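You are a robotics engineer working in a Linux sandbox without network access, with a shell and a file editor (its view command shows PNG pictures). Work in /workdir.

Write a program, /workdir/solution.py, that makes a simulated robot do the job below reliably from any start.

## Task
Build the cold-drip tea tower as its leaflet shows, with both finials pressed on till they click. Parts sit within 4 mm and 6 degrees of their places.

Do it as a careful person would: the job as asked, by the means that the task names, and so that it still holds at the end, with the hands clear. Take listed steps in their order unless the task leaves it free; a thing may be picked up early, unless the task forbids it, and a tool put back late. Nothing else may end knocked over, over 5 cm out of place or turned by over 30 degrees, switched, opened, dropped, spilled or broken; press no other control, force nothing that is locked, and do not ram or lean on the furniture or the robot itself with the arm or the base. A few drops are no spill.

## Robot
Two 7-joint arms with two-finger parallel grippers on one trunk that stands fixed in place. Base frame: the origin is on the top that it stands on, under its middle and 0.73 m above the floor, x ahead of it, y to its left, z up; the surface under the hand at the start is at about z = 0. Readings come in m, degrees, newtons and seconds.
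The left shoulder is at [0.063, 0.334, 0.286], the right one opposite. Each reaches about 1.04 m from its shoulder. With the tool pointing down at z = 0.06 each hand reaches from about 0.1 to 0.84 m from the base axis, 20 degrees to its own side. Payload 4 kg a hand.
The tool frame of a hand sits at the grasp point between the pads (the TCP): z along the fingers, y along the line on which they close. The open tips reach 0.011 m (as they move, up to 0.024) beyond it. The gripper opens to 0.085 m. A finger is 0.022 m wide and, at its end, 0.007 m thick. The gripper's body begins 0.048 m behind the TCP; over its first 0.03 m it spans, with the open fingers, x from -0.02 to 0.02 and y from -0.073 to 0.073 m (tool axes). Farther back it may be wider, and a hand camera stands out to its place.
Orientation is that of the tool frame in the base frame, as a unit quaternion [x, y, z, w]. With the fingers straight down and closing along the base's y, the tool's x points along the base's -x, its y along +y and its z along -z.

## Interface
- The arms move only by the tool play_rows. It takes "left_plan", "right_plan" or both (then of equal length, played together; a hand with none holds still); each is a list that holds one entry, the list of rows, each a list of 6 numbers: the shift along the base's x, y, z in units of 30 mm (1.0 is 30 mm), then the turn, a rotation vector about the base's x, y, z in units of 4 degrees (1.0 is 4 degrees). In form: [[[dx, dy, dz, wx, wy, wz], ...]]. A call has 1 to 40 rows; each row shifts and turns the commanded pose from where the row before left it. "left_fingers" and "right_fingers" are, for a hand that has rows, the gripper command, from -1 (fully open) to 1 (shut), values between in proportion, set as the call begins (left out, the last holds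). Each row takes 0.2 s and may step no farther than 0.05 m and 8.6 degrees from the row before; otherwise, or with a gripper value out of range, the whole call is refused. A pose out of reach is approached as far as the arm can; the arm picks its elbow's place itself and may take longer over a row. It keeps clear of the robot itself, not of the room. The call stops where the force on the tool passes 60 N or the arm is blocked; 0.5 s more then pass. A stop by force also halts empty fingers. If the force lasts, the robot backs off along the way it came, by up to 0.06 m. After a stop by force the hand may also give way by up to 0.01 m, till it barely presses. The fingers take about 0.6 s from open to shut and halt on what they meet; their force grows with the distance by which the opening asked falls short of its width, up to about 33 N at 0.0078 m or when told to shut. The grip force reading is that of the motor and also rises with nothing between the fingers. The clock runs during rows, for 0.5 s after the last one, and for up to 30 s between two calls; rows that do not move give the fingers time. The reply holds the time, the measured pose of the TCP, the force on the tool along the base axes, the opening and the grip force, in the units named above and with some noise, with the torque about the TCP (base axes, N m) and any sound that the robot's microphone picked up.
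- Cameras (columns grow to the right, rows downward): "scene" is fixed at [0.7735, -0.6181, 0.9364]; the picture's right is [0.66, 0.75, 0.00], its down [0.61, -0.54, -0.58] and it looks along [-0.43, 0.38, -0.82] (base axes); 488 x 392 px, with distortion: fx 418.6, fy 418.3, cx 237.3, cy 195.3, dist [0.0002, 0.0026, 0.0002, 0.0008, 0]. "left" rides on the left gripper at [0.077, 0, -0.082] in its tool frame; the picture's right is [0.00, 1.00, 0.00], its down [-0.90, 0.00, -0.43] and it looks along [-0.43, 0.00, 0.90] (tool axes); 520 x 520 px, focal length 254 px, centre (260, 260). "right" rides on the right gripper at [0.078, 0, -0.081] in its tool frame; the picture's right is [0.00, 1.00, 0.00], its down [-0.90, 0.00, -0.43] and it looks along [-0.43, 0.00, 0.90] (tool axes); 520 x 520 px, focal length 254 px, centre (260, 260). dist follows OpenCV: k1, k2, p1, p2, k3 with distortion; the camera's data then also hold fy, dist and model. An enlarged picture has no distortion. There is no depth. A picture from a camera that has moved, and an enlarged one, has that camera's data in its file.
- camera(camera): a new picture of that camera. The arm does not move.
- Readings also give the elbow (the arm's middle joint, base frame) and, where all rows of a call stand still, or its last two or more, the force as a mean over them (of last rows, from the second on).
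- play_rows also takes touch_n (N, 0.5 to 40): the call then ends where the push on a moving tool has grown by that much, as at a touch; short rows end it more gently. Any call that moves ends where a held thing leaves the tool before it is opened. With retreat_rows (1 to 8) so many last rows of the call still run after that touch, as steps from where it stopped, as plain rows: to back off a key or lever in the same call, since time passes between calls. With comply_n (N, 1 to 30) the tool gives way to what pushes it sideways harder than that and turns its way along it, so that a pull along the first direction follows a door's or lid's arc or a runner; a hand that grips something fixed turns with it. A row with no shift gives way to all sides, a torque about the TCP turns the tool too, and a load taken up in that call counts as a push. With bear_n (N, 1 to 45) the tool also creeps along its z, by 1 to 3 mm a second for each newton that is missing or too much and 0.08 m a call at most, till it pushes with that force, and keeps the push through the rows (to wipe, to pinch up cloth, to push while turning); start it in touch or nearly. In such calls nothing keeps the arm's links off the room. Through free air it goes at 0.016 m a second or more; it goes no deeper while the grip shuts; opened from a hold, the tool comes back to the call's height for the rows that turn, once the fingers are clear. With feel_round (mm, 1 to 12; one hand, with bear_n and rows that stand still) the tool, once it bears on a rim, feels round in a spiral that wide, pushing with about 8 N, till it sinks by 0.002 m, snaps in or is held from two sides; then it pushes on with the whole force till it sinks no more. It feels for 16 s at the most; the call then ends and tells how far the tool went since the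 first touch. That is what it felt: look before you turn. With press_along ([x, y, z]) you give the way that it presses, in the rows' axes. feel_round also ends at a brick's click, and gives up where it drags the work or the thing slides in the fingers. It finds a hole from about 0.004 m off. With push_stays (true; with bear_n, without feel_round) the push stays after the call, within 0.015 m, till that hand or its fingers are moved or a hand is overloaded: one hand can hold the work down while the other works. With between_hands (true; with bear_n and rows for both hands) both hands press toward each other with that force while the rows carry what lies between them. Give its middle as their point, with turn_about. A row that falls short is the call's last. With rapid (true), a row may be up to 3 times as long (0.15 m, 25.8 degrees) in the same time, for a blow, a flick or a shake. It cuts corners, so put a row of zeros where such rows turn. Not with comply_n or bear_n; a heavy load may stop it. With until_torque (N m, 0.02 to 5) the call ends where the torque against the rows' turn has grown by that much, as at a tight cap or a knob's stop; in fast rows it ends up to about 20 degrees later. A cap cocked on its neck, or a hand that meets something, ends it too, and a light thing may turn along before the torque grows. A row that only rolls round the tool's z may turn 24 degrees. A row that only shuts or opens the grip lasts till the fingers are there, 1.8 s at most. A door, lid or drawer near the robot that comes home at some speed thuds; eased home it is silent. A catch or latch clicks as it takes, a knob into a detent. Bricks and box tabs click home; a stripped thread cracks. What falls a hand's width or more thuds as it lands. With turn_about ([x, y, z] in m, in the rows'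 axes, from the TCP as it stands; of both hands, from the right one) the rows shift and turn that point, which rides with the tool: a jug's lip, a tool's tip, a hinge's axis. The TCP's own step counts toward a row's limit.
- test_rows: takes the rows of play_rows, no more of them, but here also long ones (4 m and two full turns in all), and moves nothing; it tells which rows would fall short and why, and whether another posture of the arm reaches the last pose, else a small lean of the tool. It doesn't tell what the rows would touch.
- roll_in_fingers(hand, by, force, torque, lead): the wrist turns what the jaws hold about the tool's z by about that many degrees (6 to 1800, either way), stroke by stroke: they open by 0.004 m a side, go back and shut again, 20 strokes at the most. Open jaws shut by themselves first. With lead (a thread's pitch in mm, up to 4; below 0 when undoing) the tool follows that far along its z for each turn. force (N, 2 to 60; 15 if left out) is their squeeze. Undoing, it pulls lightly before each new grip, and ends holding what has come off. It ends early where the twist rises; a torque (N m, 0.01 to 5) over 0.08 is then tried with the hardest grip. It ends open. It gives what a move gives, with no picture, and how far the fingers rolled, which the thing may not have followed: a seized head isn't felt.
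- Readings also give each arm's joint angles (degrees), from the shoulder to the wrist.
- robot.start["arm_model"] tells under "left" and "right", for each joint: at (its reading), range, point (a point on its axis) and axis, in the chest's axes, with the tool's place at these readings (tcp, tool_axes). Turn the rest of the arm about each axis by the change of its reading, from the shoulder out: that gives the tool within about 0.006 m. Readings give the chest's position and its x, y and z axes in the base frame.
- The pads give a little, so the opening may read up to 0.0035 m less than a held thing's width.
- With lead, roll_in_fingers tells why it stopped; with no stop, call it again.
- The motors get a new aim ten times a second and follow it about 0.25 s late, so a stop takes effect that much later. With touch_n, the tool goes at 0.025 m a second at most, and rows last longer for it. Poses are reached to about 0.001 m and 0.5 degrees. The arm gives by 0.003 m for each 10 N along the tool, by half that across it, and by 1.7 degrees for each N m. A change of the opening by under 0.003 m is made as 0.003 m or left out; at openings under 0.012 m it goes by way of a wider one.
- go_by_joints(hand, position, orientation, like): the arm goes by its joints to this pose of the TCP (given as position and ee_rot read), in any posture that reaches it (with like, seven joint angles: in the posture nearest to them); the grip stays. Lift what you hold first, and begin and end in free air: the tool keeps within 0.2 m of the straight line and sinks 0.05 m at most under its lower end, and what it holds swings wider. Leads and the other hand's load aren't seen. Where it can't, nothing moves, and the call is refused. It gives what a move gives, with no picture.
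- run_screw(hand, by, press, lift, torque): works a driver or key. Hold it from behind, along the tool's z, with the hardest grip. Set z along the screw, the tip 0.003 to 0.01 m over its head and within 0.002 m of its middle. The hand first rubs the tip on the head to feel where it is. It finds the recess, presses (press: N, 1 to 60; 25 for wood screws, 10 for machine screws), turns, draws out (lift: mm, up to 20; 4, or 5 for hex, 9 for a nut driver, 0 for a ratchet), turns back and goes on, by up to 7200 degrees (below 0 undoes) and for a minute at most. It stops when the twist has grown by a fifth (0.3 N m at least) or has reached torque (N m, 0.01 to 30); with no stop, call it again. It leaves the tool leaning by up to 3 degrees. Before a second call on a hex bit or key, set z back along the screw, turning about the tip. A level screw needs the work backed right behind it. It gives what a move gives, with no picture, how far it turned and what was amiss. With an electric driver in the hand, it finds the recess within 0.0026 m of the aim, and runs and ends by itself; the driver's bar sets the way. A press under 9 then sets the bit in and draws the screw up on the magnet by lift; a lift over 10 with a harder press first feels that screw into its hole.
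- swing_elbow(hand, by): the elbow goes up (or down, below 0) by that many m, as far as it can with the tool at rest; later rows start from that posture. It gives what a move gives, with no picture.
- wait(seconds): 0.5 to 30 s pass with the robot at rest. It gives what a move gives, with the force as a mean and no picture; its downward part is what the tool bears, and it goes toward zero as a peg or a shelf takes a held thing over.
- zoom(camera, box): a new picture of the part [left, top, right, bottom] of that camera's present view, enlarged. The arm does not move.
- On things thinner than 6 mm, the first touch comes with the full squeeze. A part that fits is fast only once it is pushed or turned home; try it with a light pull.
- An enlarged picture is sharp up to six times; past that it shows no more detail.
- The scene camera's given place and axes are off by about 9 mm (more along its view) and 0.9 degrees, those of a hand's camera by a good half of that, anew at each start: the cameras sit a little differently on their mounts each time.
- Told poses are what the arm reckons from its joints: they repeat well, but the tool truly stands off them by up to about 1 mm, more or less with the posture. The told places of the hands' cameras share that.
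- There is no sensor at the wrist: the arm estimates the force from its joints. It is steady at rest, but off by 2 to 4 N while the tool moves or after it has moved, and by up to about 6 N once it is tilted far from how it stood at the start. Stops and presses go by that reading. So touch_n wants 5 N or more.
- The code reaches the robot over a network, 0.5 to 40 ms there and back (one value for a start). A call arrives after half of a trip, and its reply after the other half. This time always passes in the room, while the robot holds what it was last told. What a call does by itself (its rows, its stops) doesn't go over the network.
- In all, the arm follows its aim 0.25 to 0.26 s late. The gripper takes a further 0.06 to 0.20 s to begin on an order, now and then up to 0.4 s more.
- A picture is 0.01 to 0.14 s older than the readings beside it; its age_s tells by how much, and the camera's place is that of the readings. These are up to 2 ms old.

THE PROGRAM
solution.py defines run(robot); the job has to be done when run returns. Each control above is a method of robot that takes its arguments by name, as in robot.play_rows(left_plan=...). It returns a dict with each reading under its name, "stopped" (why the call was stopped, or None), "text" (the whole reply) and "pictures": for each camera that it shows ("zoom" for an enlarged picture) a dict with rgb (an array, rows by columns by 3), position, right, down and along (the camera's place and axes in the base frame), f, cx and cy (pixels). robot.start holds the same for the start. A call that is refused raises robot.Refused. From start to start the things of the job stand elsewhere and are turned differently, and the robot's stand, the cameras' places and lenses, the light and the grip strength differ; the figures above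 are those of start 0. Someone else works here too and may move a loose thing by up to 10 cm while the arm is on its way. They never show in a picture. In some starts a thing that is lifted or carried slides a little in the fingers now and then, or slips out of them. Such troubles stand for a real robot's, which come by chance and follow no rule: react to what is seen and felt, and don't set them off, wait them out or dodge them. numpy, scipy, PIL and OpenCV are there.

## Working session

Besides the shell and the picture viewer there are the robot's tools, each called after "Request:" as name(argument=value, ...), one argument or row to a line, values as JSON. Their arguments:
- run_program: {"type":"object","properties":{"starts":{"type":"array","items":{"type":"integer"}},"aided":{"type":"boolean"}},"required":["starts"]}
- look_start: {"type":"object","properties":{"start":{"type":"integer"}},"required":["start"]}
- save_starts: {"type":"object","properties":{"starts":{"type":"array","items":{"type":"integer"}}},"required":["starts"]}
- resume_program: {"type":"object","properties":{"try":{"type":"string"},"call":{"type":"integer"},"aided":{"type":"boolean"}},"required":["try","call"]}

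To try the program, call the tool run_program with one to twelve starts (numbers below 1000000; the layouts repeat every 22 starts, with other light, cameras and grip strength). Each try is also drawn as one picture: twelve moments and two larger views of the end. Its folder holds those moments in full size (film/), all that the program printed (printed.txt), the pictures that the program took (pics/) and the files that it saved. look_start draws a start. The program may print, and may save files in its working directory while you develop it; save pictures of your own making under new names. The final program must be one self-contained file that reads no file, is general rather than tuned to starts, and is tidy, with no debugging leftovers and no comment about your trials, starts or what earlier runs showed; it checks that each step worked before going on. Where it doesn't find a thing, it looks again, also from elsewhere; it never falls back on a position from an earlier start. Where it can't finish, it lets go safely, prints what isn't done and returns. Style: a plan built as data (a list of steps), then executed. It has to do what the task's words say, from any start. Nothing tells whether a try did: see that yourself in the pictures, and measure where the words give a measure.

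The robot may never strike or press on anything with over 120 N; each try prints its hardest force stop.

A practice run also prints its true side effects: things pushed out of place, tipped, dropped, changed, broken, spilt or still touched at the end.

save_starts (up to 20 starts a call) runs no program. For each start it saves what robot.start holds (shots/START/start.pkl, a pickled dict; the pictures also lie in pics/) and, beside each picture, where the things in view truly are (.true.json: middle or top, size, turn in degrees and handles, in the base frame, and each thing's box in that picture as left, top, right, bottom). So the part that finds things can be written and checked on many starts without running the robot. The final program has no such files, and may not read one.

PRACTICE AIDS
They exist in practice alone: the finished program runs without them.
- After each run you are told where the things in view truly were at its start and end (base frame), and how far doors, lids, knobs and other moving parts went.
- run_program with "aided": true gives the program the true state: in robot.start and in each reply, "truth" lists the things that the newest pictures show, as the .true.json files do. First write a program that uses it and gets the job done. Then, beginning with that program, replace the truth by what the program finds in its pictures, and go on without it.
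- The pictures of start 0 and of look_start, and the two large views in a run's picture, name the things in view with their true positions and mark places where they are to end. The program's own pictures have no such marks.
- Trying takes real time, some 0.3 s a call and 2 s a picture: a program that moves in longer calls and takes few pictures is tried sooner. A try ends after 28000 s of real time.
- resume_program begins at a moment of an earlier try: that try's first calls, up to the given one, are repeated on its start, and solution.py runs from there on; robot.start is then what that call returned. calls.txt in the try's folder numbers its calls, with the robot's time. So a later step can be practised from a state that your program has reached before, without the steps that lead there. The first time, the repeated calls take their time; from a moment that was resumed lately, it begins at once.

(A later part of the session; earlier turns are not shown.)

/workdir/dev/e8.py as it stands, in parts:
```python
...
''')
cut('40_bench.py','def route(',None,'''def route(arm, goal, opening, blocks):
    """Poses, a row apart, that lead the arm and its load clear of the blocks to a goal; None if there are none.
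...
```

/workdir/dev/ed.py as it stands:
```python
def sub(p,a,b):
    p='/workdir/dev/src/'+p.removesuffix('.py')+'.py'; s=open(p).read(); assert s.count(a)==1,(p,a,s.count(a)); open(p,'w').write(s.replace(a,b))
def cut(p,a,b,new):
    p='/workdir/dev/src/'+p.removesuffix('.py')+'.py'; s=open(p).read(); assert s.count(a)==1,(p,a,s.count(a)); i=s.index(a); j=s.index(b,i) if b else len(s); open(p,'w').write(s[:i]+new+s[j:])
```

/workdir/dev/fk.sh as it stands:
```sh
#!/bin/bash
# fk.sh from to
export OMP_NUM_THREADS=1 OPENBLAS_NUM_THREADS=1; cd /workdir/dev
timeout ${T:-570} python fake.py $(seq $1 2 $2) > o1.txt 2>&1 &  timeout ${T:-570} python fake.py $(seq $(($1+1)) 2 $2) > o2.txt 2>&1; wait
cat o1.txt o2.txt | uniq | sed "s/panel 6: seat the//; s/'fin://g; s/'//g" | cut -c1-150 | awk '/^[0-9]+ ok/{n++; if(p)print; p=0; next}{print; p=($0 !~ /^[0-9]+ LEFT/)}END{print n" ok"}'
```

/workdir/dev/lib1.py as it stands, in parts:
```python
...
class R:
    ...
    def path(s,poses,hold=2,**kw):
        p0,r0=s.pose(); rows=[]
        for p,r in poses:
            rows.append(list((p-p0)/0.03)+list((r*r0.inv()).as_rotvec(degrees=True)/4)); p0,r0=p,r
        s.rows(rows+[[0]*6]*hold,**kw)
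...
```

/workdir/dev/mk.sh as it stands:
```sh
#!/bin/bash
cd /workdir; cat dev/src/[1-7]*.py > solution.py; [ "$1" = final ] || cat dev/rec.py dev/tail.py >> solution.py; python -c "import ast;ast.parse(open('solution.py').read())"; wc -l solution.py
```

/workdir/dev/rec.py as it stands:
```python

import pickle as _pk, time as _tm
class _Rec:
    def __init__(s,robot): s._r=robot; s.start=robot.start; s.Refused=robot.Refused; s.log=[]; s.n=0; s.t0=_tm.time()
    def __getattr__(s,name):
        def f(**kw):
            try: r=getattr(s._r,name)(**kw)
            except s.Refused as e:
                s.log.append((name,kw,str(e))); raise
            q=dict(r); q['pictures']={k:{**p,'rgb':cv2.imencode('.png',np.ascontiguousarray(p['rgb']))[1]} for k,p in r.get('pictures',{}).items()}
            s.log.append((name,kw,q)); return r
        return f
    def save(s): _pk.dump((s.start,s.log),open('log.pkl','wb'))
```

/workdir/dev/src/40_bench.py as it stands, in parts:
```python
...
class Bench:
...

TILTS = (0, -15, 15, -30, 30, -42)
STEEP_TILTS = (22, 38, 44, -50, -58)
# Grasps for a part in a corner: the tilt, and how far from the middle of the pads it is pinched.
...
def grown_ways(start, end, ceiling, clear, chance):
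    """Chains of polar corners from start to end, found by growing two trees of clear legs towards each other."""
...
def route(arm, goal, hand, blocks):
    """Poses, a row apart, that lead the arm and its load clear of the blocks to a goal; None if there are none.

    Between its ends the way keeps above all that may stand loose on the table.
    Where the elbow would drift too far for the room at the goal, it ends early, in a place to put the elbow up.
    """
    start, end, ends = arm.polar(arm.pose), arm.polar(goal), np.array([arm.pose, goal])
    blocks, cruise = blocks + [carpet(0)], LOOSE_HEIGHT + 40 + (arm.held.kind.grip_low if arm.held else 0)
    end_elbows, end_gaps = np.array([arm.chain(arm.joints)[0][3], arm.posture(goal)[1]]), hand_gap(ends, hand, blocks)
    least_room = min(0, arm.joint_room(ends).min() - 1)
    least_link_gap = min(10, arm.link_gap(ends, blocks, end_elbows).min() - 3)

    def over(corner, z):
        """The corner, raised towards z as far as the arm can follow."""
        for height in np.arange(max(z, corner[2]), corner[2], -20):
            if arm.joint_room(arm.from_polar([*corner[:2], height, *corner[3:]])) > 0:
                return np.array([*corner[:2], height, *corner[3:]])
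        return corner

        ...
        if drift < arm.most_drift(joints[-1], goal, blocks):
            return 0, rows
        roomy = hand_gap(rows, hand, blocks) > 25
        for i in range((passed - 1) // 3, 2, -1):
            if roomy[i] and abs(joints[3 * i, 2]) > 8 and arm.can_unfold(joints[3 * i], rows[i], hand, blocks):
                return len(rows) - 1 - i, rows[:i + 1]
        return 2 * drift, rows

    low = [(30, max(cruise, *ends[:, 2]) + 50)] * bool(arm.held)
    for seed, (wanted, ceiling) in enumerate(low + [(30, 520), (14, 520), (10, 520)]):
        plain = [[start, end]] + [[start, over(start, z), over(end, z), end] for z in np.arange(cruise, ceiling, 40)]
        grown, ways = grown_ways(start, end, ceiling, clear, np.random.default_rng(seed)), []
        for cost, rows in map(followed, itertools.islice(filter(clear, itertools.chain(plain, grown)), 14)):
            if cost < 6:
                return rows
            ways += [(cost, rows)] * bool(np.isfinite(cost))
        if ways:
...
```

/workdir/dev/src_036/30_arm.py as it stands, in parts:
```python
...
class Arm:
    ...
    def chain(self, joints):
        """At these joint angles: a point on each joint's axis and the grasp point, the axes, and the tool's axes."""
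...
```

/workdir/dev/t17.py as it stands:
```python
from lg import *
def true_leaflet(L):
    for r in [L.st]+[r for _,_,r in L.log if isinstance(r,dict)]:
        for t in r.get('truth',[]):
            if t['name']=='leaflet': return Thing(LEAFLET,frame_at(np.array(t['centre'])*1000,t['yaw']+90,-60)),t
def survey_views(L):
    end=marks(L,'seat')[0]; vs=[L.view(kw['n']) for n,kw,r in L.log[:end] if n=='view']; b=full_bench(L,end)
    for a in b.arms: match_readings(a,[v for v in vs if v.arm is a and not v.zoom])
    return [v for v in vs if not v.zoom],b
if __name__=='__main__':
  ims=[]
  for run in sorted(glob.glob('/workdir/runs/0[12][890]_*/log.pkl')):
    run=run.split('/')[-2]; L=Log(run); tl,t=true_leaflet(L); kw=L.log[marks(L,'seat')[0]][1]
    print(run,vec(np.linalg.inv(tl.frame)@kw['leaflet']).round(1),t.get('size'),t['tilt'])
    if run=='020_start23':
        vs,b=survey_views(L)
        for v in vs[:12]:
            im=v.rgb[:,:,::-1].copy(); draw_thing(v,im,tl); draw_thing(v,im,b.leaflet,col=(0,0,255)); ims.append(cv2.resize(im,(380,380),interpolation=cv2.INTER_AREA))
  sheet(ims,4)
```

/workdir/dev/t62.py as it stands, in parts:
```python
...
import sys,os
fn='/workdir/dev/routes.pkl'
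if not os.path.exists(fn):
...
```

```bash
cd /workdir/dev; cat > /tmp/e.py <<'E'
import sys; sys.path.insert(0,'/workdir/dev')
from ed import *
cut('40_bench.py','''    low = [(30, ''',None,'''    ceilings = [max(cruise, *ends[:, 2]) + 50] * bool(arm.held) + [HIGHEST]
    for seed, (wanted, ceiling) in enumerate(itertools.product((30, 14, 10), ceilings)):
        plain = [[start, end]] + [[start, over(start, z), over(end, z), end] for z in np.arange(cruise, ceiling, 40)]
        grown, ways = grown_ways(start, end, ceiling, clear, np.random.default_rng(seed)), []
        for cost, rows in map(followed, itertools.islice(filter(clear, itertools.chain(plain, grown)), 14)):
            if cost < 6:
                return rows
            ways += [(cost, rows)] * bool(cost < (np.inf if ceiling == HIGHEST else 24))
        if ways:
            return min(ways, key=lambda way: way[0])[1]
    return None
''')
sub('40_bench.py','''TILTS = (0, -15, 15, -30, 30, -42)
''','''HIGHEST = 520                     # that a hand travels
TILTS = (0, -15, 15, -30, 30, -42)
''')
sub('40_bench.py','''    Between its ends the way keeps above all that may stand loose on the table.
''','''    Between its ends the way keeps above all that may stand loose on the table; a load, which may slip, is kept low.
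''')
E
python3 /tmp/e.py; python3 t62.py v | tail -22
```

```text
033_start154 1142 left [ 293. -176.  328.  -71.  -15.] [ 360. -381.  138.  -60.  -15.] [366.  35. 105. 245.   1.   1.]
034_start159 967 right [167. 244.  78.   6.  15.] [ 82. 119.  78. 150.  15.] [318.  43.  97. 118.   2.   7.]
034_start225 971 right [161. 241.  78. 226.  30.] [375. 271.  86. 150. -55.] [300.  43.  97.  52.   1.   9.]
87
[[ 76.1   2.    1.6  34.6   1.    0. ]
 [ 84.6  13.   10.8  56.3   1.    0. ]
 [ 95.3  17.5  16.   72.7   1.    0.1]
 [174.   31.   36.8 106.5   1.    0.2]
 [204.8  39.5  63.  159.2   2.    0.6]
 [218.6  47.   78.7 237.1   2.    2.2]
 [365.6  64.  105.5 519.3   3.    9. ]]
[160.3   29.63  42.58 133.54   1.53   0.76]
```

```bash
cd /workdir/dev; sed -n 1,75p fake.py | cut -c1-200 | grep -n "picture\|def \|class " ; (T=1500 ./fk.sh 0 43 > /tmp/fk.txt 2>&1 &) ; sleep 560; cat /tmp/fk.txt; wc -l o1.txt o2.txt
```

```text
5:def known():
17:class FakeRig(Rig):
18:    def __init__(s,arms): s.arms=arms; s.snaps=0; s.time=0; s.b=None
19:    def set(s,arm,frame):
26:    def call(s,*a,**k): return dict(stopped=None,text='')
27:    def picture(s,*a): return None
28:    def play(s,arm,poses,opening=None,**o):
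32:    def fingers(s,arm,opening):
35:    def unfold(s,arm,pose): s.n=getattr(s,'n',0)+1; arm.joints=arm.joint_angles(pose); s.set(arm,tool_frame(pose)); return s.call()
36:class Fake(Builder):
37:    def __init__(s,b):
40:    def sight(s,*a): pass
42:    def sight_tower(s,*a): return [0]
43:    def lower(s,arm,goal,force=8): s.check_links(arm,goal); s.rig.line(arm,raised(goal,4))
44:    def press(s,step): s.rig.snaps=len(s.pressed)-1; Builder.press(s,step)
45:    def put_down(s,arm,pose): s.notes.append('%s:%s%d>%d'%(arm.held.kind.name[:3],arm.name[0],arm.source[4],pose[4])); th=arm.held; Builder.put_down(s,arm,pose); th.frame=moved(th.frame,th.middle,np.r
48:def bench(s):
58:def shake(b,rng):
 finial (second): no clear path for the right hand
8 ok [l43>-41, r15>15, r-42>43] u18 360s 35s
 finial (second): no clear path for the left hand
24 ok [r43>-41, l29>30, l29>-55] u18 368s 26s
 finial (second): no clear path for the right hand
30 ok [r29>-54, r0>0, r-49>35] u16 334s 27s
 finial (first): no clear path for the right hand
 finial (second): no clear path for the right hand
27 ok [r38>-47, r0>0, r44>-41] u18 363s 37s
 finial (second): no clear path for the right hand
39 ok [l21>-62, r0>0, r44>-41] u21 353s 36s
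44 ok
  25 o1.txt
  25 o2.txt
  50 total
```

```bash
cd /workdir/dev; ./mk.sh; rm -rf src_037; cp -r src src_037; awk 'length>120' src/*.py
```

```text
2171 solution.py
```

Request:
run_program(
  starts=[255,277,259,247,263,258,250,251,252,253,254,256],
)

```text
start 255: the program ran to its end; ended at 953 s after 546 calls; force stops 0; side effects: none; picture: runs/037_start255/film.png
truly, at the start (base frame, m): tower base middle [0.38, 0.069, 0.02], turned 6.0 degrees; drip flask middle [0.318, 0.255, 0.04], turned 170.0 degrees; walnut column middle [0.618, 0.29, 0.067], turned 172.0 degrees; brass column middle [0.608, 0.221, 0.059], turned 172.0 degrees; tower shelf middle [0.587, 0.082, 0.021], turned -171.0 degrees; walnut column middle [0.544, 0.301, 0.067], turned 172.0 degrees; brass column middle [0.534, 0.232, 0.059], turned 172.0 degrees; tower shelf middle [0.602, -0.007, 0.021], turned -171.0 degrees; short brew glass middle [-0.069, 0.118, 0.032], turned -124.0 degrees; leaf basket middle [0.213, 0.116, 0.024], turned 175.0 degrees; tall water glass middle [0.231, -0.102, 0.044], turned -77.0 degrees; tank lid middle [0.142, 0.199, 0.009], turned 157.0 degrees; drip needle middle [0.475, 0.276, 0.071], turned 172.0 degrees; tower finial middle [0.152, 0.323, 0.011], turned -164.0 degrees; tower finial middle [0.388, 0.319, 0.011], turned 97.0 degrees; column rack middle [0.546, 0.265, 0.033], turned 172.0 degrees
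truly, at the end (base frame, m): tower base middle [0.38, 0.069, 0.02], turned 6.0 degrees; drip flask middle [0.381, 0.07, 0.056], turned 160.0 degrees; walnut column middle [0.44, 0.076, 0.083], turned 147.0 degrees; brass column middle [0.321, 0.063, 0.18], turned -167.0 degrees; tower shelf middle [0.38, 0.07, 0.217], turned -174.0 degrees; walnut column middle [0.321, 0.063, 0.083], turned 162.0 degrees; brass column middle [0.44, 0.076, 0.18], turned -168.0 degrees; tower shelf middle [0.381, 0.07, 0.122], turned -174.0 degrees; short brew glass middle [0.381, 0.069, 0.145], turned -163.0 degrees; leaf basket middle [0.38, 0.068, 0.163], turned -180.0 degrees; tall water glass middle [0.379, 0.069, 0.252], turned -41.0 degrees; tank lid middle [0.38, 0.069, 0.299], turned -62.0 degrees; drip needle middle [0.38, 0.069, 0.277], turned 166.0 degrees; tower finial middle [0.321, 0.063, 0.236], turned -20.0 degrees; tower finial middle [0.44, 0.076, 0.236], turned 158.0 degrees; leaflet middle [0.59, -0.191, 0.133], turned -179.0 degrees
panel 6: seat the finial (first): the finial is not where it was
panel 6: seat the finial (first): no clear path for the right hand
panel 6: seat the finial (second): the finial is not where it was
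panel 6: seat the finial (second): no clear path for the right hand
The tower is built.
t 952.6 real 1057

start 277: the program ran to its end; ended at 770 s after 458 calls; force stops 0; side effects: none; picture: runs/037_start277/film.png
truly, at the start (base frame, m): tower base middle [0.38, 0.069, 0.02], turned 6.0 degrees; drip flask middle [0.318, 0.255, 0.04], turned 170.0 degrees; walnut column middle [0.618, 0.29, 0.067], turned 172.0 degrees; brass column middle [0.608, 0.221, 0.059], turned 172.0 degrees; tower shelf middle [0.587, 0.082, 0.021], turned -171.0 degrees; walnut column middle [0.544, 0.301, 0.067], turned 172.0 degrees; brass column middle [0.534, 0.232, 0.059], turned 172.0 degrees; tower shelf middle [0.602, -0.007, 0.021], turned -171.0 degrees; short brew glass middle [-0.069, 0.118, 0.032], turned -124.0 degrees; leaf basket middle [0.213, 0.116, 0.024], turned 175.0 degrees; tall water glass middle [0.231, -0.102, 0.044], turned -77.0 degrees; tank lid middle [0.142, 0.199, 0.009], turned 157.0 degrees; drip needle middle [0.475, 0.276, 0.071], turned 172.0 degrees; tower finial middle [0.152, 0.323, 0.011], turned -164.0 degrees; tower finial middle [0.388, 0.319, 0.011], turned 97.0 degrees; leaflet middle [0.59, -0.191, 0.133], turned -179.0 degrees
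truly, at the end (base frame, m): tower base middle [0.38, 0.069, 0.02], turned 6.0 degrees; drip flask middle [0.38, 0.069, 0.056], turned 161.0 degrees; walnut column middle [0.44, 0.075, 0.083], turned 133.0 degrees; brass column middle [0.321, 0.064, 0.18], turned -168.0 degrees; tower shelf middle [0.381, 0.07, 0.217], turned -174.0 degrees; walnut column middle [0.321, 0.064, 0.083], turned 163.0 degrees; brass column middle [0.44, 0.076, 0.18], turned -168.0 degrees; tower shelf middle [0.381, 0.07, 0.122], turned -174.0 degrees; short brew glass middle [0.381, 0.07, 0.145], turned -148.0 degrees; leaf basket middle [0.381, 0.071, 0.163], turned -179.0 degrees; tall water glass middle [0.381, 0.07, 0.252], turned -41.0 degrees; tank lid middle [0.381, 0.071, 0.299], turned -62.0 degrees; drip needle middle [0.381, 0.071, 0.277], turned 163.0 degrees; tower finial middle [0.321, 0.064, 0.236], turned -25.0 degrees; tower finial middle [0.44, 0.076, 0.236], turned -36.0 degrees; leaflet middle [0.59, -0.191, 0.133], turned -179.0 degrees
The tower is built.
t 769.6 real 863

start 259: the program ran to its end; ended at 922 s after 537 calls; force stops 0; side effects: none; picture: runs/037_start259/film.png
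truly, at the start (base frame, m): tower base middle [0.333, 0.097, 0.02], turned 179.0 degrees; drip flask middle [0.315, -0.065, 0.04], turned 112.0 degrees; walnut column middle [0.651, 0.237, 0.067], turned 177.0 degrees; brass column middle [0.647, 0.167, 0.059], turned 177.0 degrees; tower shelf middle [0.604, 0.065, 0.021], turned -158.0 degrees; walnut column middle [0.576, 0.241, 0.067], turned 177.0 degrees; brass column middle [0.572, 0.171, 0.059], turned 177.0 degrees; tower shelf middle [0.637, -0.019, 0.021], turned -158.0 degrees; short brew glass middle [0.172, 0.097, 0.032], turned 113.0 degrees; leaf basket middle [0.238, 0.229, 0.024], turned -172.0 degrees; tall water glass middle [0.111, -0.003, 0.044], turned 67.0 degrees; tank lid middle [0.109, 0.211, 0.009], turned -100.0 degrees; drip needle middle [0.509, 0.21, 0.071], turned 177.0 degrees; tower finial middle [0.107, 0.102, 0.011], turned -120.0 degrees; tower finial middle [0.031, 0.138, 0.011], turned 167.0 degrees; column rack middle [0.581, 0.206, 0.033], turned 177.0 degrees
truly, at the end (base frame, m): tower base middle [0.333, 0.097, 0.02], turned 179.0 degrees; drip flask middle [0.334, 0.097, 0.056], turned 111.0 degrees; walnut column middle [0.393, 0.096, 0.083], turned -137.0 degrees; brass column middle [0.273, 0.097, 0.18], turned -170.0 degrees; tower shelf middle [0.334, 0.096, 0.122], turned 179.0 degrees; walnut column middle [0.273, 0.098, 0.083], turned 160.0 degrees; brass column middle [0.393, 0.096, 0.18], turned -171.0 degrees; tower shelf middle [0.333, 0.096, 0.217], turned 179.0 degrees; short brew glass middle [0.333, 0.095, 0.145], turned 7.0 degrees; leaf basket middle [0.333, 0.096, 0.163], turned 173.0 degrees; tall water glass middle [0.333, 0.096, 0.252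], turned 66.0 degrees; tank lid middle [0.333, 0.097, 0.299], turned 179.0 degrees; drip needle middle [0.333, 0.097, 0.277], turned 146.0 degrees; tower finial middle [0.273, 0.097, 0.236], turned -50.0 degrees; tower finial middle [0.393, 0.096, 0.236], turned -39.0 degrees; leaflet middle [0.425, -0.289, 0.133], turned 171.0 degrees
panel 6: seat the finial (second): no clear path for the right hand
panel 8: seat the lid: the lid is not where it was
panel 8: seat the lid: the lid is not where it was
panel 8: seat the lid: the lid is not where it was
The tower is built.
t 922.0 real 985

start 247: the program ran to its end; ended at 997 s after 530 calls; force stops 0; side effects: none; picture: runs/037_start247/film.png
truly, at the start (base frame, m): tower base middle [0.3, 0.143, 0.02], turned 178.0 degrees; drip flask middle [0.027, 0.101, 0.04], turned -12.0 degrees; walnut column middle [0.667, 0.26, 0.067], turned 163.0 degrees; brass column middle [0.647, 0.194, 0.059], turned 163.0 degrees; tower shelf middle [0.591, 0.095, 0.021], turned 169.0 degrees; walnut column middle [0.595, 0.282, 0.067], turned 163.0 degrees; brass column middle [0.575, 0.215, 0.059], turned 163.0 degrees; tower shelf middle [0.574, 0.007, 0.021], turned 169.0 degrees; short brew glass middle [0.065, -0.127, 0.032], turned 50.0 degrees; leaf basket middle [0.172, -0.053, 0.024], turned 57.0 degrees; tall water glass middle [0.262, -0.011, 0.044], turned -169.0 degrees; tank lid middle [-0.055, 0.201, 0.009], turned 118.0 degrees; drip needle middle [0.523, 0.268, 0.071], turned 163.0 degrees; tower finial middle [0.17, 0.247, 0.011], turned 26.0 degrees; tower finial middle [0.31, 0.266, 0.011], turned -82.0 degrees; leaflet middle [0.535, -0.206, 0.133], turned -170.0 degrees
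truly, at the end (base frame, m): tower base middle [0.3, 0.143, 0.02], turned 178.0 degrees; drip flask middle [0.301, 0.144, 0.056], turned -10.0 degrees; walnut column middle [0.241, 0.145, 0.083], turned 82.0 degrees; tower shelf middle [0.302, 0.143, 0.217], turned 178.0 degrees; walnut column middle [0.361, 0.142, 0.083], turned 146.0 degrees; brass column middle [0.241, 0.145, 0.18], turned 171.0 degrees; tower shelf middle [0.301, 0.144, 0.122], turned 178.0 degrees; short brew glass middle [0.301, 0.144, 0.145], turned 47.0 degrees; leaf basket middle [0.302, 0.144, 0.163], turned 139.0 degrees; tall water glass middle [0.302, 0.143, 0.252], turned -142.0 degrees; tank lid middle [0.302, 0.144, 0.299], turned 11.0 degrees; drip needle middle [0.303, 0.144, 0.277], turned 177.0 degrees; tower finial middle [0.241, 0.145, 0.236], turned -40.0 degrees; tower finial middle [0.361, 0.142, 0.236], turned -104.0 degrees; leaflet middle [0.535, -0.206, 0.133], turned -170.0 degrees
panel 6: seat the finial (second): no clear path for the right hand
panel 6: seat the finial (second): no clear path for the right hand
panel 6: seat the finial (second): the finial is not where it was
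panel 6: seat the finial (second): no clear path for the left hand
The tower is built.
t 996.6 real 1099

start 263: the program ran to its end; ended at 866 s after 449 calls; force stops 0; side effects: tower finial is still touched; picture: runs/037_start263/film.png
truly, at the start (base frame, m): tower base middle [0.302, 0.25, 0.02], turned -95.0 degrees; drip flask middle [0.139, 0.251, 0.04], turned 73.0 degrees; walnut column middle [0.651, 0.316, 0.067], turned -153.0 degrees; brass column middle [0.683, 0.253, 0.059], turned -153.0 degrees; tower shelf middle [0.625, 0.097, 0.021], turned -174.0 degrees; walnut column middle [0.585, 0.281, 0.067], turned -153.0 degrees; brass column middle [0.617, 0.219, 0.059], turned -153.0 degrees; tower shelf middle [0.635, 0.008, 0.021], turned -174.0 degrees; short brew glass middle [0.099, 0.056, 0.032], turned -67.0 degrees; leaf basket middle [0.279, -0.044, 0.024], turned -105.0 degrees; tall water glass middle [0.166, 0.155, 0.044], turned 44.0 degrees; tank lid middle [0.376, -0.024, 0.009], turned 156.0 degrees; drip needle middle [0.543, 0.22, 0.071], turned -153.0 degrees; tower finial middle [0.429, 0.267, 0.011], turned 74.0 degrees; column rack middle [0.607, 0.254, 0.033], turned -153.0 degrees; leaflet middle [0.581, -0.234, 0.133], turned 171.0 degrees
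truly, at the end (base frame, m): tower base middle [0.302, 0.25, 0.02], turned -95.0 degrees; drip flask middle [0.303, 0.25, 0.056], turned 65.0 degrees; walnut column middle [0.296, 0.191, 0.083], turned 68.0 degrees; brass column middle [0.307, 0.31, 0.18], turned -68.0 degrees; tower shelf middle [0.302, 0.251, 0.217], turned -95.0 degrees; walnut column middle [0.307, 0.31, 0.083], turned 82.0 degrees; tower shelf middle [0.302, 0.251, 0.122], turned -95.0 degrees; short brew glass middle [0.302, 0.252, 0.145], turned -180.0 degrees; leaf basket middle [0.302, 0.253, 0.163], turned -21.0 degrees; tall water glass middle [0.166, 0.155, 0.044], turned 44.0 degrees; tank lid middle [0.376, -0.024, 0.009], turned 156.0 degrees; drip needle middle [0.543, 0.22, 0.071], turned -153.0 degrees; tower finial middle [0.296, 0.191, 0.236], turned -94.0 degrees; tower finial middle [0.141, -0.037, 0.181], turned 74.0 degrees; small blue caddy middle [-0.14, -0.07, 0.028], turned 180.0 degrees; small green caddy middle [-0.14, -0.155, 0.028], turned 180.0 degrees
panel 6: seat the finial (second): no clear path for the left hand
panel 6: seat the finial (second): no clear path for the left hand
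panel 6: seat the finial (second): no clear path for the left hand
panel 6: seat the finial (second): no clear path for the left hand
panel 6: seat the finial (second): go_by_joints was refused: it found no way there; nothing moved
panel 6: seat the finial (second): go_by_joints was refused: it found no way there; nothing moved
panel 6: seat the finial (second): go_by_joints was refused: it found no way there; nothing moved
panel 6: seat the finial (second): go_by_joints was refused: it found no way there; nothing moved
panel 6: seat the finial (second): go_by_joints was refused: it found no way there; nothing moved
panel 6: seat the finial (second): go_by_joints was refused: it found no way there; nothing moved
panel 6: seat the finial (second): go_by_joints was refused: it found no way there; nothing moved
panel 6: seat the finial (second): go_by_joints was refused: it found no way there; nothing moved
panel 6: seat the finial (second): go_by_joints was refused: it found no way there; nothing moved
panel 6: seat the finial (second): go_by_joints was refused: it found no way there; nothing moved
panel 6: seat the finial (second): go_by_joints was refused: it found no way there; nothing moved
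panel 6: seat the finial (second): go_by_joints was refused: it found no way there; nothing moved
Not done: panel 6: seat the finial (second); panel 6: press the finial (second); panel 7: seat the water glass; panel 8: seat the lid; panel 8: seat the drip needle
t 865.1 real 947

start 258: the program ran to its end; ended at 886 s after 520 calls; force stops 0; side effects: none; picture: runs/037_start258/film.png
truly, at the start (base frame, m): tower base middle [0.265, -0.288, 0.02], turned -141.0 degrees; drip flask middle [0.129, 0.123, 0.04], turned -80.0 degrees; walnut column middle [0.679, -0.325, 0.067], turned 122.0 degrees; brass column middle [0.619, -0.362, 0.059], turned 122.0 degrees; tower shelf middle [0.489, -0.353, 0.021], turned 130.0 degrees; walnut column middle [0.639, -0.262, 0.067], turned 122.0 degrees; brass column middle [0.579, -0.299, 0.059], turned 122.0 degrees; tower shelf middle [0.42, -0.412, 0.021], turned 130.0 degrees; short brew glass middle [0.412, -0.144, 0.032], turned -33.0 degrees; leaf basket middle [0.275, -0.067, 0.024], turned 35.0 degrees; tall water glass middle [0.149, -0.204, 0.044], turned -93.0 degrees; tank lid middle [0.398, -0.034, 0.009], turned 173.0 degrees; drip needle middle [0.574, -0.225, 0.071], turned 122.0 degrees; tower finial middle [0.212, -0.03, 0.011], turned -76.0 degrees; tower finial middle [0.057, -0.063, 0.011], turned 35.0 degrees; leaflet middle [0.265, -0.622, 0.133], turned 136.0 degrees
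truly, at the end (base frame, m): tower base middle [0.265, -0.288, 0.02], turned -141.0 degrees; drip flask middle [0.265, -0.288, 0.056], turned -116.0 degrees; walnut column middle [0.311, -0.251, 0.083], turned 101.0 degrees; brass column middle [0.311, -0.251, 0.18], turned 161.0 degrees; tower shelf middle [0.265, -0.288, 0.122], turned -141.0 degrees; walnut column middle [0.218, -0.326, 0.083], turned -139.0 degrees; tower shelf middle [0.265, -0.288, 0.217], turned -141.0 degrees; short brew glass middle [0.265, -0.288, 0.145], turned -34.0 degrees; leaf basket middle [0.265, -0.288, 0.163], turned 48.0 degrees; tall water glass middle [0.265, -0.289, 0.252], turned -69.0 degrees; tank lid middle [0.264, -0.29, 0.299], turned 135.0 degrees; drip needle middle [0.265, -0.29, 0.277], turned 116.0 degrees; tower finial middle [0.218, -0.326, 0.236], turned -83.0 degrees; tower finial middle [0.311, -0.251, 0.236], turned -55.0 degrees; leaflet middle [0.265, -0.622, 0.133], turned 136.0 degrees
panel 2: seat the walnut column (first): the walnut column is not where it was
panel 4: seat the leaf basket: the leaf basket is not where it was
The tower is built.
t 886.0 real 966

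start 250: the program ran to its end; ended at 887 s after 525 calls; force stops 0; side effects: none; picture: runs/037_start250/film.png
truly, at the start (base frame, m): tower base middle [0.371, 0.09, 0.02], turned -93.0 degrees; drip flask middle [0.423, 0.292, 0.04], turned 24.0 degrees; walnut column middle [0.685, 0.304, 0.067], turned 179.0 degrees; brass column middle [0.684, 0.234, 0.059], turned 179.0 degrees; tower shelf middle [0.592, 0.096, 0.021], turned -178.0 degrees; walnut column middle [0.61, 0.306, 0.067], turned 179.0 degrees; brass column middle [0.609, 0.236, 0.059], turned 179.0 degrees; tower shelf middle [0.595, 0.006, 0.021], turned -178.0 degrees; short brew glass middle [-0.088, 0.2, 0.032], turned -91.0 degrees; leaf basket middle [0.304, 0.309, 0.024], turned -154.0 degrees; tall water glass middle [0.186, -0.016, 0.044], turned 91.0 degrees; tank lid middle [0.118, 0.231, 0.009], turned -3.0 degrees; drip needle middle [0.545, 0.272, 0.071], turned 179.0 degrees; tower finial middle [0.266, 0.175, 0.011], turned 139.0 degrees; tower finial middle [0.271, 0.234, 0.011], turned 71.0 degrees; leaflet middle [0.49, -0.189, 0.133], turned -171.0 degrees
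truly, at the end (base frame, m): tower base middle [0.371, 0.09, 0.02], turned -93.0 degrees; drip flask middle [0.37, 0.09, 0.056], turned -54.0 degrees; walnut column middle [0.367, 0.03, 0.083], turned 131.0 degrees; brass column middle [0.375, 0.15, 0.18], turned 101.0 degrees; tower shelf middle [0.371, 0.09, 0.217], turned -93.0 degrees; walnut column middle [0.374, 0.15, 0.083], turned 71.0 degrees; brass column middle [0.368, 0.03, 0.18], turned 100.0 degrees; tower shelf middle [0.371, 0.09, 0.122], turned -93.0 degrees; short brew glass middle [0.371, 0.09, 0.145], turned 10.0 degrees; leaf basket middle [0.371, 0.091, 0.163], turned -173.0 degrees; tall water glass middle [0.371, 0.091, 0.252], turned 88.0 degrees; tank lid middle [0.371, 0.091, 0.299], turned 173.0 degrees; drip needle middle [0.371, 0.091, 0.277], turned 146.0 degrees; tower finial middle [0.375, 0.15, 0.236], turned -37.0 degrees; tower finial middle [0.368, 0.03, 0.236], turned 29.0 degrees; leaflet middle [0.49, -0.189, 0.133], turned -171.0 degrees
The tower is built.
t 887.1 real 983

start 251: the program ran to its end; ended at 870 s after 537 calls; force stops 0; side effects: none; picture: runs/037_start251/film.png
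truly, at the start (base frame, m): tower base middle [0.304, -0.201, 0.02], turned 44.0 degrees; drip flask middle [0.428, 0.011, 0.04], turned -28.0 degrees; walnut column middle [0.669, -0.291, 0.067], turned 114.0 degrees; brass column middle [0.605, -0.32, 0.059], turned 114.0 degrees; tower shelf middle [0.455, -0.374, 0.021], turned 143.0 degrees; walnut column middle [0.638, -0.223, 0.067], turned 114.0 degrees; brass column middle [0.574, -0.251, 0.059], turned 114.0 degrees; tower shelf middle [0.4, -0.445, 0.021], turned 143.0 degrees; short brew glass middle [0.147, 0.155, 0.032], turned 14.0 degrees; leaf basket middle [0.252, 0.025, 0.024], turned -39.0 degrees; tall water glass middle [0.056, -0.206, 0.044], turned -2.0 degrees; tank lid middle [0.141, -0.133, 0.009], turned -133.0 degrees; drip needle middle [0.58, -0.178, 0.071], turned 114.0 degrees; tower finial middle [0.508, -0.126, 0.011], turned -23.0 degrees; tower finial middle [0.219, 0.112, 0.011], turned -175.0 degrees; leaflet middle [0.258, -0.573, 0.133], turned 138.0 degrees
truly, at the end (base frame, m): tower base middle [0.304, -0.201, 0.02], turned 44.0 degrees; drip flask middle [0.304, -0.201, 0.056], turned -94.0 degrees; walnut column middle [0.348, -0.159, 0.083], turned 98.0 degrees; brass column middle [0.261, -0.243, 0.18], turned 145.0 degrees; tower shelf middle [0.305, -0.2, 0.122], turned -136.0 degrees; walnut column middle [0.261, -0.243, 0.083], turned -157.0 degrees; brass column middle [0.347, -0.16, 0.18], turned 113.0 degrees; tower shelf middle [0.304, -0.201, 0.217], turned -136.0 degrees; short brew glass middle [0.305, -0.201, 0.145], turned 28.0 degrees; leaf basket middle [0.305, -0.201, 0.163], turned -75.0 degrees; tall water glass middle [0.303, -0.2, 0.252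], turned -3.0 degrees; tank lid middle [0.303, -0.201, 0.299], turned -116.0 degrees; drip needle middle [0.303, -0.201, 0.277], turned 98.0 degrees; tower finial middle [0.347, -0.16, 0.236], turned 108.0 degrees; tower finial middle [0.261, -0.243, 0.236], turned -74.0 degrees; leaflet middle [0.258, -0.573, 0.133], turned 138.0 degrees
panel 2: seat the flask: the flask is not where it was
panel 4: seat the leaf basket: the leaf basket is not where it was
panel 5: seat the brass column (first): the brass column is not where it was
panel 8: seat the lid: the lid is not where it was
The tower is built.
t 870.3 real 971

start 252: the program ran to its end; ended at 903 s after 525 calls; force stops 0; side effects: none; picture: runs/037_start252/film.png
truly, at the start (base frame, m): tower base middle [0.384, -0.138, 0.02], turned -143.0 degrees; drip flask middle [0.403, 0.089, 0.04], turned 47.0 degrees; walnut column middle [0.681, -0.312, 0.067], turned 113.0 degrees; brass column middle [0.616, -0.339, 0.059], turned 113.0 degrees; tower shelf middle [0.423, -0.338, 0.021], turned 137.0 degrees; walnut column middle [0.652, -0.243, 0.067], turned 113.0 degrees; brass column middle [0.587, -0.27, 0.059], turned 113.0 degrees; tower shelf middle [0.362, -0.404, 0.021], turned 137.0 degrees; short brew glass middle [0.184, -0.221, 0.032], turned -34.0 degrees; leaf basket middle [0.182, 0.191, 0.024], turned -69.0 degrees; tall water glass middle [0.072, -0.142, 0.044], turned 155.0 degrees; tank lid middle [0.297, -0.039, 0.009], turned 153.0 degrees; drip needle middle [0.594, -0.197, 0.071], turned 113.0 degrees; tower finial middle [0.32, 0.117, 0.011], turned -131.0 degrees; tower finial middle [0.494, -0.021, 0.011], turned 17.0 degrees; leaflet middle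 [0.278, -0.566, 0.133], turned 135.0 degrees
truly, at the end (base frame, m): tower base middle [0.384, -0.138, 0.02], turned -143.0 degrees; drip flask middle [0.385, -0.138, 0.056], turned 39.0 degrees; walnut column middle [0.432, -0.101, 0.083], turned 150.0 degrees; brass column middle [0.337, -0.174, 0.18], turned -179.0 degrees; tower shelf middle [0.384, -0.137, 0.122], turned -143.0 degrees; walnut column middle [0.337, -0.174, 0.083], turned -165.0 degrees; brass column middle [0.432, -0.102, 0.18], turned 105.0 degrees; tower shelf middle [0.384, -0.138, 0.217], turned -143.0 degrees; short brew glass middle [0.384, -0.137, 0.145], turned 104.0 degrees; leaf basket middle [0.384, -0.138, 0.163], turned -109.0 degrees; tall water glass middle [0.385, -0.138, 0.252], turned 87.0 degrees; tank lid middle [0.385, -0.139, 0.299], turned 85.0 degrees; drip needle middle [0.385, -0.138, 0.277], turned 135.0 degrees; tower finial middle [0.337, -0.174, 0.236], turned -70.0 degrees; tower finial middle [0.432, -0.102, 0.236], turned 101.0 degrees; leaflet middle [0.278, -0.566, 0.133], turned 135.0 degrees
panel 4: seat the brew glass: the brew glass is not where it was
panel 4: seat the leaf basket: the leaf basket is not where it was
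The tower is built.
t 903.3 real 994

start 253: the program ran to its end; ended at 875 s after 518 calls; force stops 0; side effects: none; picture: runs/037_start253/film.png
truly, at the start (base frame, m): tower base middle [0.39, -0.21, 0.02], turned -126.0 degrees; drip flask middle [0.183, -0.253, 0.04], turned 135.0 degrees; walnut column middle [0.674, -0.333, 0.067], turned 123.0 degrees; brass column middle [0.615, -0.371, 0.059], turned 123.0 degrees; tower shelf middle [0.481, -0.401, 0.021], turned 143.0 degrees; walnut column middle [0.632, -0.27, 0.067], turned 123.0 degrees; brass column middle [0.574, -0.309, 0.059], turned 123.0 degrees; tower shelf middle [0.427, -0.473, 0.021], turned 143.0 degrees; short brew glass middle [0.267, -0.148, 0.032], turned -87.0 degrees; leaf basket middle [0.175, 0.039, 0.024], turned -119.0 degrees; tall water glass middle [0.102, -0.177, 0.044], turned -177.0 degrees; tank lid middle [0.247, -0.342, 0.009], turned -84.0 degrees; drip needle middle [0.568, -0.235, 0.071], turned 123.0 degrees; tower finial middle [0.418, -0.038, 0.011], turned 38.0 degrees; tower finial middle [0.236, -0.072, 0.011], turned -86.0 degrees; leaflet middle [0.23, -0.62, 0.133], turned 136.0 degrees
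truly, at the end (base frame, m): tower base middle [0.39, -0.21, 0.02], turned -126.0 degrees; drip flask middle [0.391, -0.211, 0.056], turned 10.0 degrees; walnut column middle [0.355, -0.259, 0.083], turned -152.0 degrees; brass column middle [0.355, -0.259, 0.18], turned -168.0 degrees; tower shelf middle [0.391, -0.209, 0.217], turned -126.0 degrees; walnut column middle [0.426, -0.162, 0.083], turned 177.0 degrees; brass column middle [0.426, -0.161, 0.18], turned -136.0 degrees; tower shelf middle [0.39, -0.21, 0.122], turned -126.0 degrees; short brew glass middle [0.39, -0.209, 0.145], turned -75.0 degrees; leaf basket middle [0.39, -0.209, 0.163], turned -169.0 degrees; tall water glass middle [0.39, -0.209, 0.252], turned 66.0 degrees; tank lid middle [0.39, -0.21, 0.299], turned -30.0 degrees; drip needle middle [0.39, -0.21, 0.277], turned 132.0 degrees; tower finial middle [0.355, -0.259, 0.236], turned 25.0 degrees; tower finial middle [0.426, -0.161, 0.236], turned -168.0 degrees; leaflet middle [0.23, -0.62, 0.133], turned 136.0 degrees
panel 2: seat the walnut column (first): the walnut column is not where it was
panel 5: seat the brass column (second): the brass column has slipped down in the fingers
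panel 5: seat the brass column (second): no clear path for the right hand
panel 6: seat the finial (first): the finial is not where it was
The tower is built.
t 874.9 real 979

start 254: the program ran to its end; ended at 909 s after 525 calls; force stops 0; side effects: none; picture: runs/037_start254/film.png
truly, at the start (base frame, m): tower base middle [0.342, -0.175, 0.02], turned -29.0 degrees; drip flask middle [0.392, -0.01, 0.04], turned -166.0 degrees; walnut column middle [0.642, -0.335, 0.067], turned 139.0 degrees; brass column middle [0.597, -0.388, 0.059], turned 139.0 degrees; tower shelf middle [0.477, -0.389, 0.021], turned 137.0 degrees; walnut column middle [0.586, -0.286, 0.067], turned 139.0 degrees; brass column middle [0.54, -0.338, 0.059], turned 139.0 degrees; tower shelf middle [0.416, -0.455, 0.021], turned 137.0 degrees; short brew glass middle [0.194, 0.094, 0.032], turned -150.0 degrees; leaf basket middle [0.149, 0.18, 0.024], turned 34.0 degrees; tall water glass middle [0.033, -0.217, 0.044], turned -122.0 degrees; tank lid middle [0.202, -0.06, 0.009], turned -33.0 degrees; drip needle middle [0.514, -0.269, 0.071], turned 139.0 degrees; tower finial middle [0.226, 0.027, 0.011], turned 22.0 degrees; tower finial middle [0.118, -0.158, 0.011], turned -68.0 degrees; leaflet middle [0.352, -0.641, 0.133], turned 139.0 degrees
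truly, at the end (base frame, m): tower base middle [0.342, -0.175, 0.02], turned -29.0 degrees; drip flask middle [0.342, -0.176, 0.056], turned -160.0 degrees; walnut column middle [0.289, -0.147, 0.083], turned 81.0 degrees; brass column middle [0.394, -0.204, 0.18], turned 111.0 degrees; tower shelf middle [0.342, -0.175, 0.217], turned 151.0 degrees; walnut column middle [0.395, -0.204, 0.083], turned 125.0 degrees; brass column middle [0.29, -0.147, 0.18], turned 141.0 degrees; tower shelf middle [0.342, -0.174, 0.122], turned 152.0 degrees; short brew glass middle [0.342, -0.174, 0.145], turned 151.0 degrees; leaf basket middle [0.342, -0.174, 0.163], turned 51.0 degrees; tall water glass middle [0.343, -0.175, 0.252], turned 89.0 degrees; tank lid middle [0.343, -0.174, 0.299], turned -91.0 degrees; drip needle middle [0.343, -0.174, 0.277], turned 155.0 degrees; tower finial middle [0.394, -0.204, 0.236], turned -3.0 degrees; tower finial middle [0.29, -0.147, 0.236], turned -78.0 degrees; leaflet middle [0.352, -0.641, 0.133], turned 139.0 degrees
panel 2: seat the flask: the flask is not where it was
panel 6: seat the finial (second): the finial is not where it was
The tower is built.
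t 908.8 real 1016

start 256: the program ran to its end; ended at 301 s after 171 calls; force stops 0; side effects: none; picture: runs/037_start256/film.png
truly, at the start (base frame, m): tower base middle [0.299, -0.167, 0.02], turned -47.0 degrees; drip flask middle [0.132, 0.211, 0.04], turned 62.0 degrees; walnut column middle [0.681, -0.311, 0.067], turned 138.0 degrees; brass column middle [0.634, -0.363, 0.059], turned 138.0 degrees; tower shelf middle [0.476, -0.378, 0.021], turned 158.0 degrees; walnut column middle [0.625, -0.261, 0.067], turned 138.0 degrees; brass column middle [0.578, -0.314, 0.059], turned 138.0 degrees; tower shelf middle [0.443, -0.462, 0.021], turned 158.0 degrees; short brew glass middle [-0.007, -0.199, 0.032], turned -113.0 degrees; leaf basket middle [0.246, 0.067, 0.024], turned -93.0 degrees; tall water glass middle [0.151, -0.242, 0.044], turned 106.0 degrees; tank lid middle [0.484, -0.046, 0.009], turned 19.0 degrees; drip needle middle [0.553, -0.244, 0.071], turned 138.0 degrees; tower finial middle [0.161, 0.031, 0.011], turned -179.0 degrees; tower finial middle [0.411, -0.092, 0.011], turned 59.0 degrees; leaflet middle [0.291, -0.58, 0.133], turned 129.0 degrees
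truly, at the end (base frame, m): tower base middle [0.299, -0.167, 0.02], turned -47.0 degrees; drip flask middle [0.299, -0.167, 0.056], turned 106.0 degrees; walnut column middle [0.258, -0.123, 0.083], turned 62.0 degrees; brass column middle [0.634, -0.363, 0.059], turned 138.0 degrees; tower shelf middle [0.476, -0.378, 0.021], turned 158.0 degrees; walnut column middle [0.34, -0.21, 0.083], turned 122.0 degrees; brass column middle [0.578, -0.314, 0.059], turned 138.0 degrees; tower shelf middle [0.299, -0.166, 0.122], turned 133.0 degrees; short brew glass middle [-0.007, -0.199, 0.032], turned -113.0 degrees; leaf basket middle [0.246, 0.067, 0.024], turned -93.0 degrees; tall water glass middle [0.151, -0.242, 0.044], turned 106.0 degrees; tank lid middle [0.484, -0.046, 0.009], turned 19.0 degrees; drip needle middle [0.553, -0.244, 0.071], turned 138.0 degrees; tower finial middle [0.161, 0.031, 0.011], turned -179.0 degrees; tower finial middle [0.411, -0.092, 0.011], turned 59.0 degrees; small blue caddy middle [-0.149, 0.049, 0.028], turned 135.0 degrees
panel 4: seat the brew glass: no clear path for the right hand
panel 4: seat the brew glass: no clear path for the right hand
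panel 4: seat the brew glass: no clear path for the right hand
panel 4: seat the brew glass: no clear path for the right hand
panel 4: seat the brew glass: no clear path for the right hand
panel 4: seat the brew glass: no clear path for the right hand
panel 4: seat the brew glass: no clear path for the right hand
panel 4: seat the brew glass: no clear path for the right hand
panel 4: seat the brew glass: no clear path for the right hand
panel 4: seat the brew glass: no clear path for the right hand
panel 4: seat the brew glass: no clear path for the right hand
panel 4: seat the brew glass: no clear path for the right hand
panel 4: seat the brew glass: no clear path for the right hand
panel 4: seat the brew glass: no clear path for the right hand
panel 4: seat the brew glass: no clear path for the right hand
panel 4: seat the brew glass: no clear path for the right hand
Not done: panel 4: seat the brew glass; panel 4: seat the leaf basket; panel 5: seat the brass column (first); panel 5: seat the brass column (second); panel 6: seat the shelf; panel 6: seat the finial (first); panel 6: press the finial (first); panel 6: seat the finial (second); panel 6: press the finial (second); panel 7: seat the water glass; panel 8: seat the lid; panel 8: seat the drip needle
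t 301.3 real 373
```

```bash
cd /workdir/dev; python3 lg.py 037_start256 | grep -v "   fit\|zoom\|camera" | cut -c1-190 | awk '/brew glass/{p=1} p' | head -24; echo; python3 lg.py 037_start263 | grep -v "   fit\|zoom\|camera" | cut -c1-190 | awk '/seat the finial \(second\)/{p=1} p' | head -75 | grep -v "## \(search\|lower\|let_go\|pick\|shift\)" | tail -52
```

```text
363 ## seat panel 4: seat the brew glass
364 ## pick 
365 play r 40 {'fingers': -0.6} t301 [  55.5 -109.3  234.9  205.8   26.6] o68.0 f [2. 2. 0.] q3 -65  
366 !! {'text': 'no clear path for the right hand', 'where': ['seat', 'fetch', 'pick', 'take_hold', 'overlook', 'go', 'refuse']}
367 ## recover no clear path for the right hand
368 !! {'text': 'no clear path for the right hand', 'where': ['recover', 'park', 'go', 'refuse']}
369 ## recover no clear path for the right hand
370 !! {'text': 'no clear path for the right hand', 'where': ['recover', 'park', 'go', 'refuse']}
371 ## recover no clear path for the right hand
372 !! {'text': 'no clear path for the right hand', 'where': ['recover', 'park', 'go', 'refuse']}
373 ## recover no clear path for the right hand
374 !! {'text': 'no clear path for the right hand', 'where': ['recover', 'park', 'go', 'refuse']}
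375 ## recover no clear path for the right hand
376 !! {'text': 'no clear path for the right hand', 'where': ['recover', 'park', 'go', 'refuse']}
377 ## recover no clear path for the right hand
378 !! {'text': 'no clear path for the right hand', 'where': ['recover', 'park', 'go', 'refuse']}
379 ## recover no clear path for the right hand
380 !! {'text': 'no clear path for the right hand', 'where': ['recover', 'park', 'go', 'refuse']}
381 ## recover no clear path for the right hand
382 !! {'text': 'no clear path for the right hand', 'where': ['recover', 'park', 'go', 'refuse']}
383 ## recover no clear path for the right hand
384 !! {'text': 'no clear path for the right hand', 'where': ['recover', 'park', 'go', 'refuse']}
385 ## recover no clear path for the right hand
386 !! {'text': 'no clear path for the right hand', 'where': ['recover', 'park', 'go', 'refuse']}

890 go_b l 0  t620 [228.6 538.5 461.   44.    0.2] o40.4 f [ 0. -1.  1.] q3 2  
891 play l 6  t622 [220.1 674.7 430.1  65.1   0. ] o40.4 f [ 2. -3. -0.] q3 11  
893 ## seat panel 6: seat the finial (second)
895 play r 28 {'fingers': -1.0} t628 [ 20.4 179.3 354.1 124.8 -14.9] o85.2 f [-1.  1.  0.] q3 -30  
896 go_b r 0  t630 [ 20.5 179.5 354.2 124.8 -14.9] o85.2 f [-1.  0. -1.] q3 -2  
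897 play r 5 {'fingers': -1.0} t632 [ 20.7 178.6 224.9 124.8 -15. ] o85.2 f [-0.  1.  1.] q3 -5  
902 play r 2 {'fingers': -1.0} t633 [ 21.9 179.2 225.3 124.8 -15. ] o85.2 f [-1.  0.  1.] q3 -5  
941 play r 32  t648 [ 428.4 -238.   429.9   14.     0.1] o85.2 f [-1.  1.  2.] q3 34  
942 go_b r 0  t650 [ 428.3 -238.4  430.    14.     0.1] o85.2 f [-1.  1. -0.] q3 1  
943 play l 32 {'fingers': 0.06} t659 [ 36.9 158.5 253.1 252.7   6.4] o40.4 f [ 1. -1. -1.] q3 -53  
944 go_b l 0  t663 [ 36.9 158.6 253.  252.6   6.5] o40.4 f [ 2. -0. -1.] q3 -2  
945 play l 9 {'fingers': 0.06} t666 [-50.4 279.  160.3 232.7  29.9] o40.4 f [ 1.  0. -1.] q3 -26  
979 play l 17 {'touch_n': 8} t671 [-49.  276.7  78.8 232.3  30.1] o40.4 f [ 1. -0.  2.] q3 -21  
983 play l 1  t672 [-48.9 276.8  78.7 232.2  30.1] o40.4 f [1. 0. 2.] q3 -21  
984 !! {'text': 'no clear path for the left hand', 'where': ['seat', 'fetch', 'shift', 'pick', 'take_hold', 'slide', 'check_links', 'refuse']}
985 ## recover no clear path for the left hand
986 play l 13 {'touch_n': 15} t675 [-48.3 277.4 138.7 232.3  30. ] o40.4 f [ 0.  0. -0.] q3 -25  
987 play l 31  t685 [229.6 539.1 460.4  44.    0. ] o40.4 f [ 1. -1.  1.] q3 57  
988 go_b l 0  t690 [229.6 539.4 460.3  44.    0.2] o40.4 f [ 2. -1.  0.] q3 3  
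989 play l 6  t692 [220.2 675.4 429.2  65.    0.1] o40.4 f [ 1. -2.  0.] q3 8  
991 ## seat panel 6: seat the finial (second)
993 play l 39 {'fingers': -1.0} t700 [ 40.4 132.7 205.4 143.3 -13.1] o85.2 f [ 0. -2.  1.] q3 -64  
994 go_b l 0  t704 [ 40.6 132.4 205.5 143.1 -13.2] o85.2 f [ 1. -2.  0.] q3 -29  
995 play l 6 {'fingers': -1.0} t706 [-17.3 175.4 176.4 105.8 -14.8] o85.2 f [-0. -0. -1.] q3 -41  
996 go_b l 0  t708 [-17.3 175.5 176.5 105.6 -14.7] o85.2 f [ 0. -0. -1.] q3 -7  
1001 play l 5 {'fingers': -1.0} t710 [ 31.8 187.5 224.6 131.5 -15.2] o85.2 f [ 1. -0. -0.] q3 6  
1040 play l 19 {'fingers': 0.06} t723 [-54.6 258.8 172.4 220.2  24.4] o39.6 f [ 0. -2.  0.] q3 -96  
1041 !! {'text': 'no clear path for the left hand', 'where': ['seat', 'fetch', 'shift', 'pick', 'take_hold', 'overlook', 'go', 'refuse']}
1042 ## recover no clear path for the left hand
1043 play l 40  t736 [356.4 492.5 405.5  29.9   4.1] o39.6 f [-1. -0. -0.] q3 -94  
1044 play l 2  t737 [331.5 551.2 412.   39.8   3.1] o39.6 f [-1. -2. -1.] q3 -94  
1045 go_b l 0  t743 [331.3 551.  411.5  39.5   3.3] o39.6 f [ 1.  1. -2.] q3 -2  
1046 play l 6  t745 [220.4 674.3 429.8  64.9   0.3] o39.6 f [ 2. -0. -1.] q3 11  
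1048 ## seat panel 6: seat the finial (second)
1050 play r 27 {'fingers': -1.0} t751 [ 20.2 179.9 385.8 125.1 -15.1] o85.2 f [-1. -0.  1.] q3 -37  
1051 go_b r 0  t754 [ 20.1 179.9 386.  125.1 -15.2] o85.2 f [-1.  1. -0.] q3 -3  
1052 play r 6 {'fingers': -1.0} t755 [ 19.9 180.  224.6 125.1 -15. ] o85.2 f [-0. -1.  0.] q3 -3  
1057 play r 2 {'fingers': -1.0} t756 [ 19.9 180.  225.1 125.1 -15.2] o85.2 f [-0. -0.  0.] q3 -3  
1096 play r 32  t770 [ 428.3 -238.6  429.6   13.9    0.2] o85.2 f [-2.  0.  2.] q3 35  
1097 go_b r 0  t772 [ 428.6 -238.5  429.2   13.9    0.2] o85.2 f [-1.  0.  1.] q3 -0  
1098 play l 32 {'fingers': 0.06} t781 [ 37.1 158.4 253.3 253.1   6.4] o39.6 f [ 1. -2.  0.] q3 -52  
1099 go_b l 0  t785 [ 37.2 158.4 253.9 253.    6.1] o39.6 f [2. 0. 1.] q3 -3  
1100 play l 9 {'fingers': 0.06} t787 [-50.1 279.2 160.6 232.6  29.9] o39.6 f [ 0. -2.  0.] q3 -25  
1134 play l 17 {'touch_n': 8} t792 [-48.2 277.   78.7 232.8  30. ] o39.6 f [ 1. -2.  0.] q3 -21  
1138 play l 1  t793 [-48.2 277.1  78.8 231.7  30.1] o39.6 f [-0. -1.  2.] q3 -21  
1139 !! {'text': 'no clear path for the left hand', 'where': ['seat', 'fetch', 'shift', 'pick', 'take_hold', 'slide', 'check_links', 'refuse']}
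1140 ## recover no clear path for the left hand
1141 play l 13 {'touch_n': 15} t796 [-48.6 277.  138.8 231.8  29.7] o39.6 f [ 0. -2. -2.] q3 -25  
1142 play l 31  t806 [229.5 539.  460.6  44.   -0.1] o39.6 f [ 2. -0.  0.] q3 57  
1143 go_b l 0  t810 [229.7 538.8 460.7  44.   -0.4] o39.6 f [-1. -2.  1.] q3 3  
1144 play l 6  t812 [219.8 675.1 429.2  65.    0.2] o39.6 f [ 1.  0. -1.] q3 8  
1146 ## seat panel 6: seat the finial (second)
```

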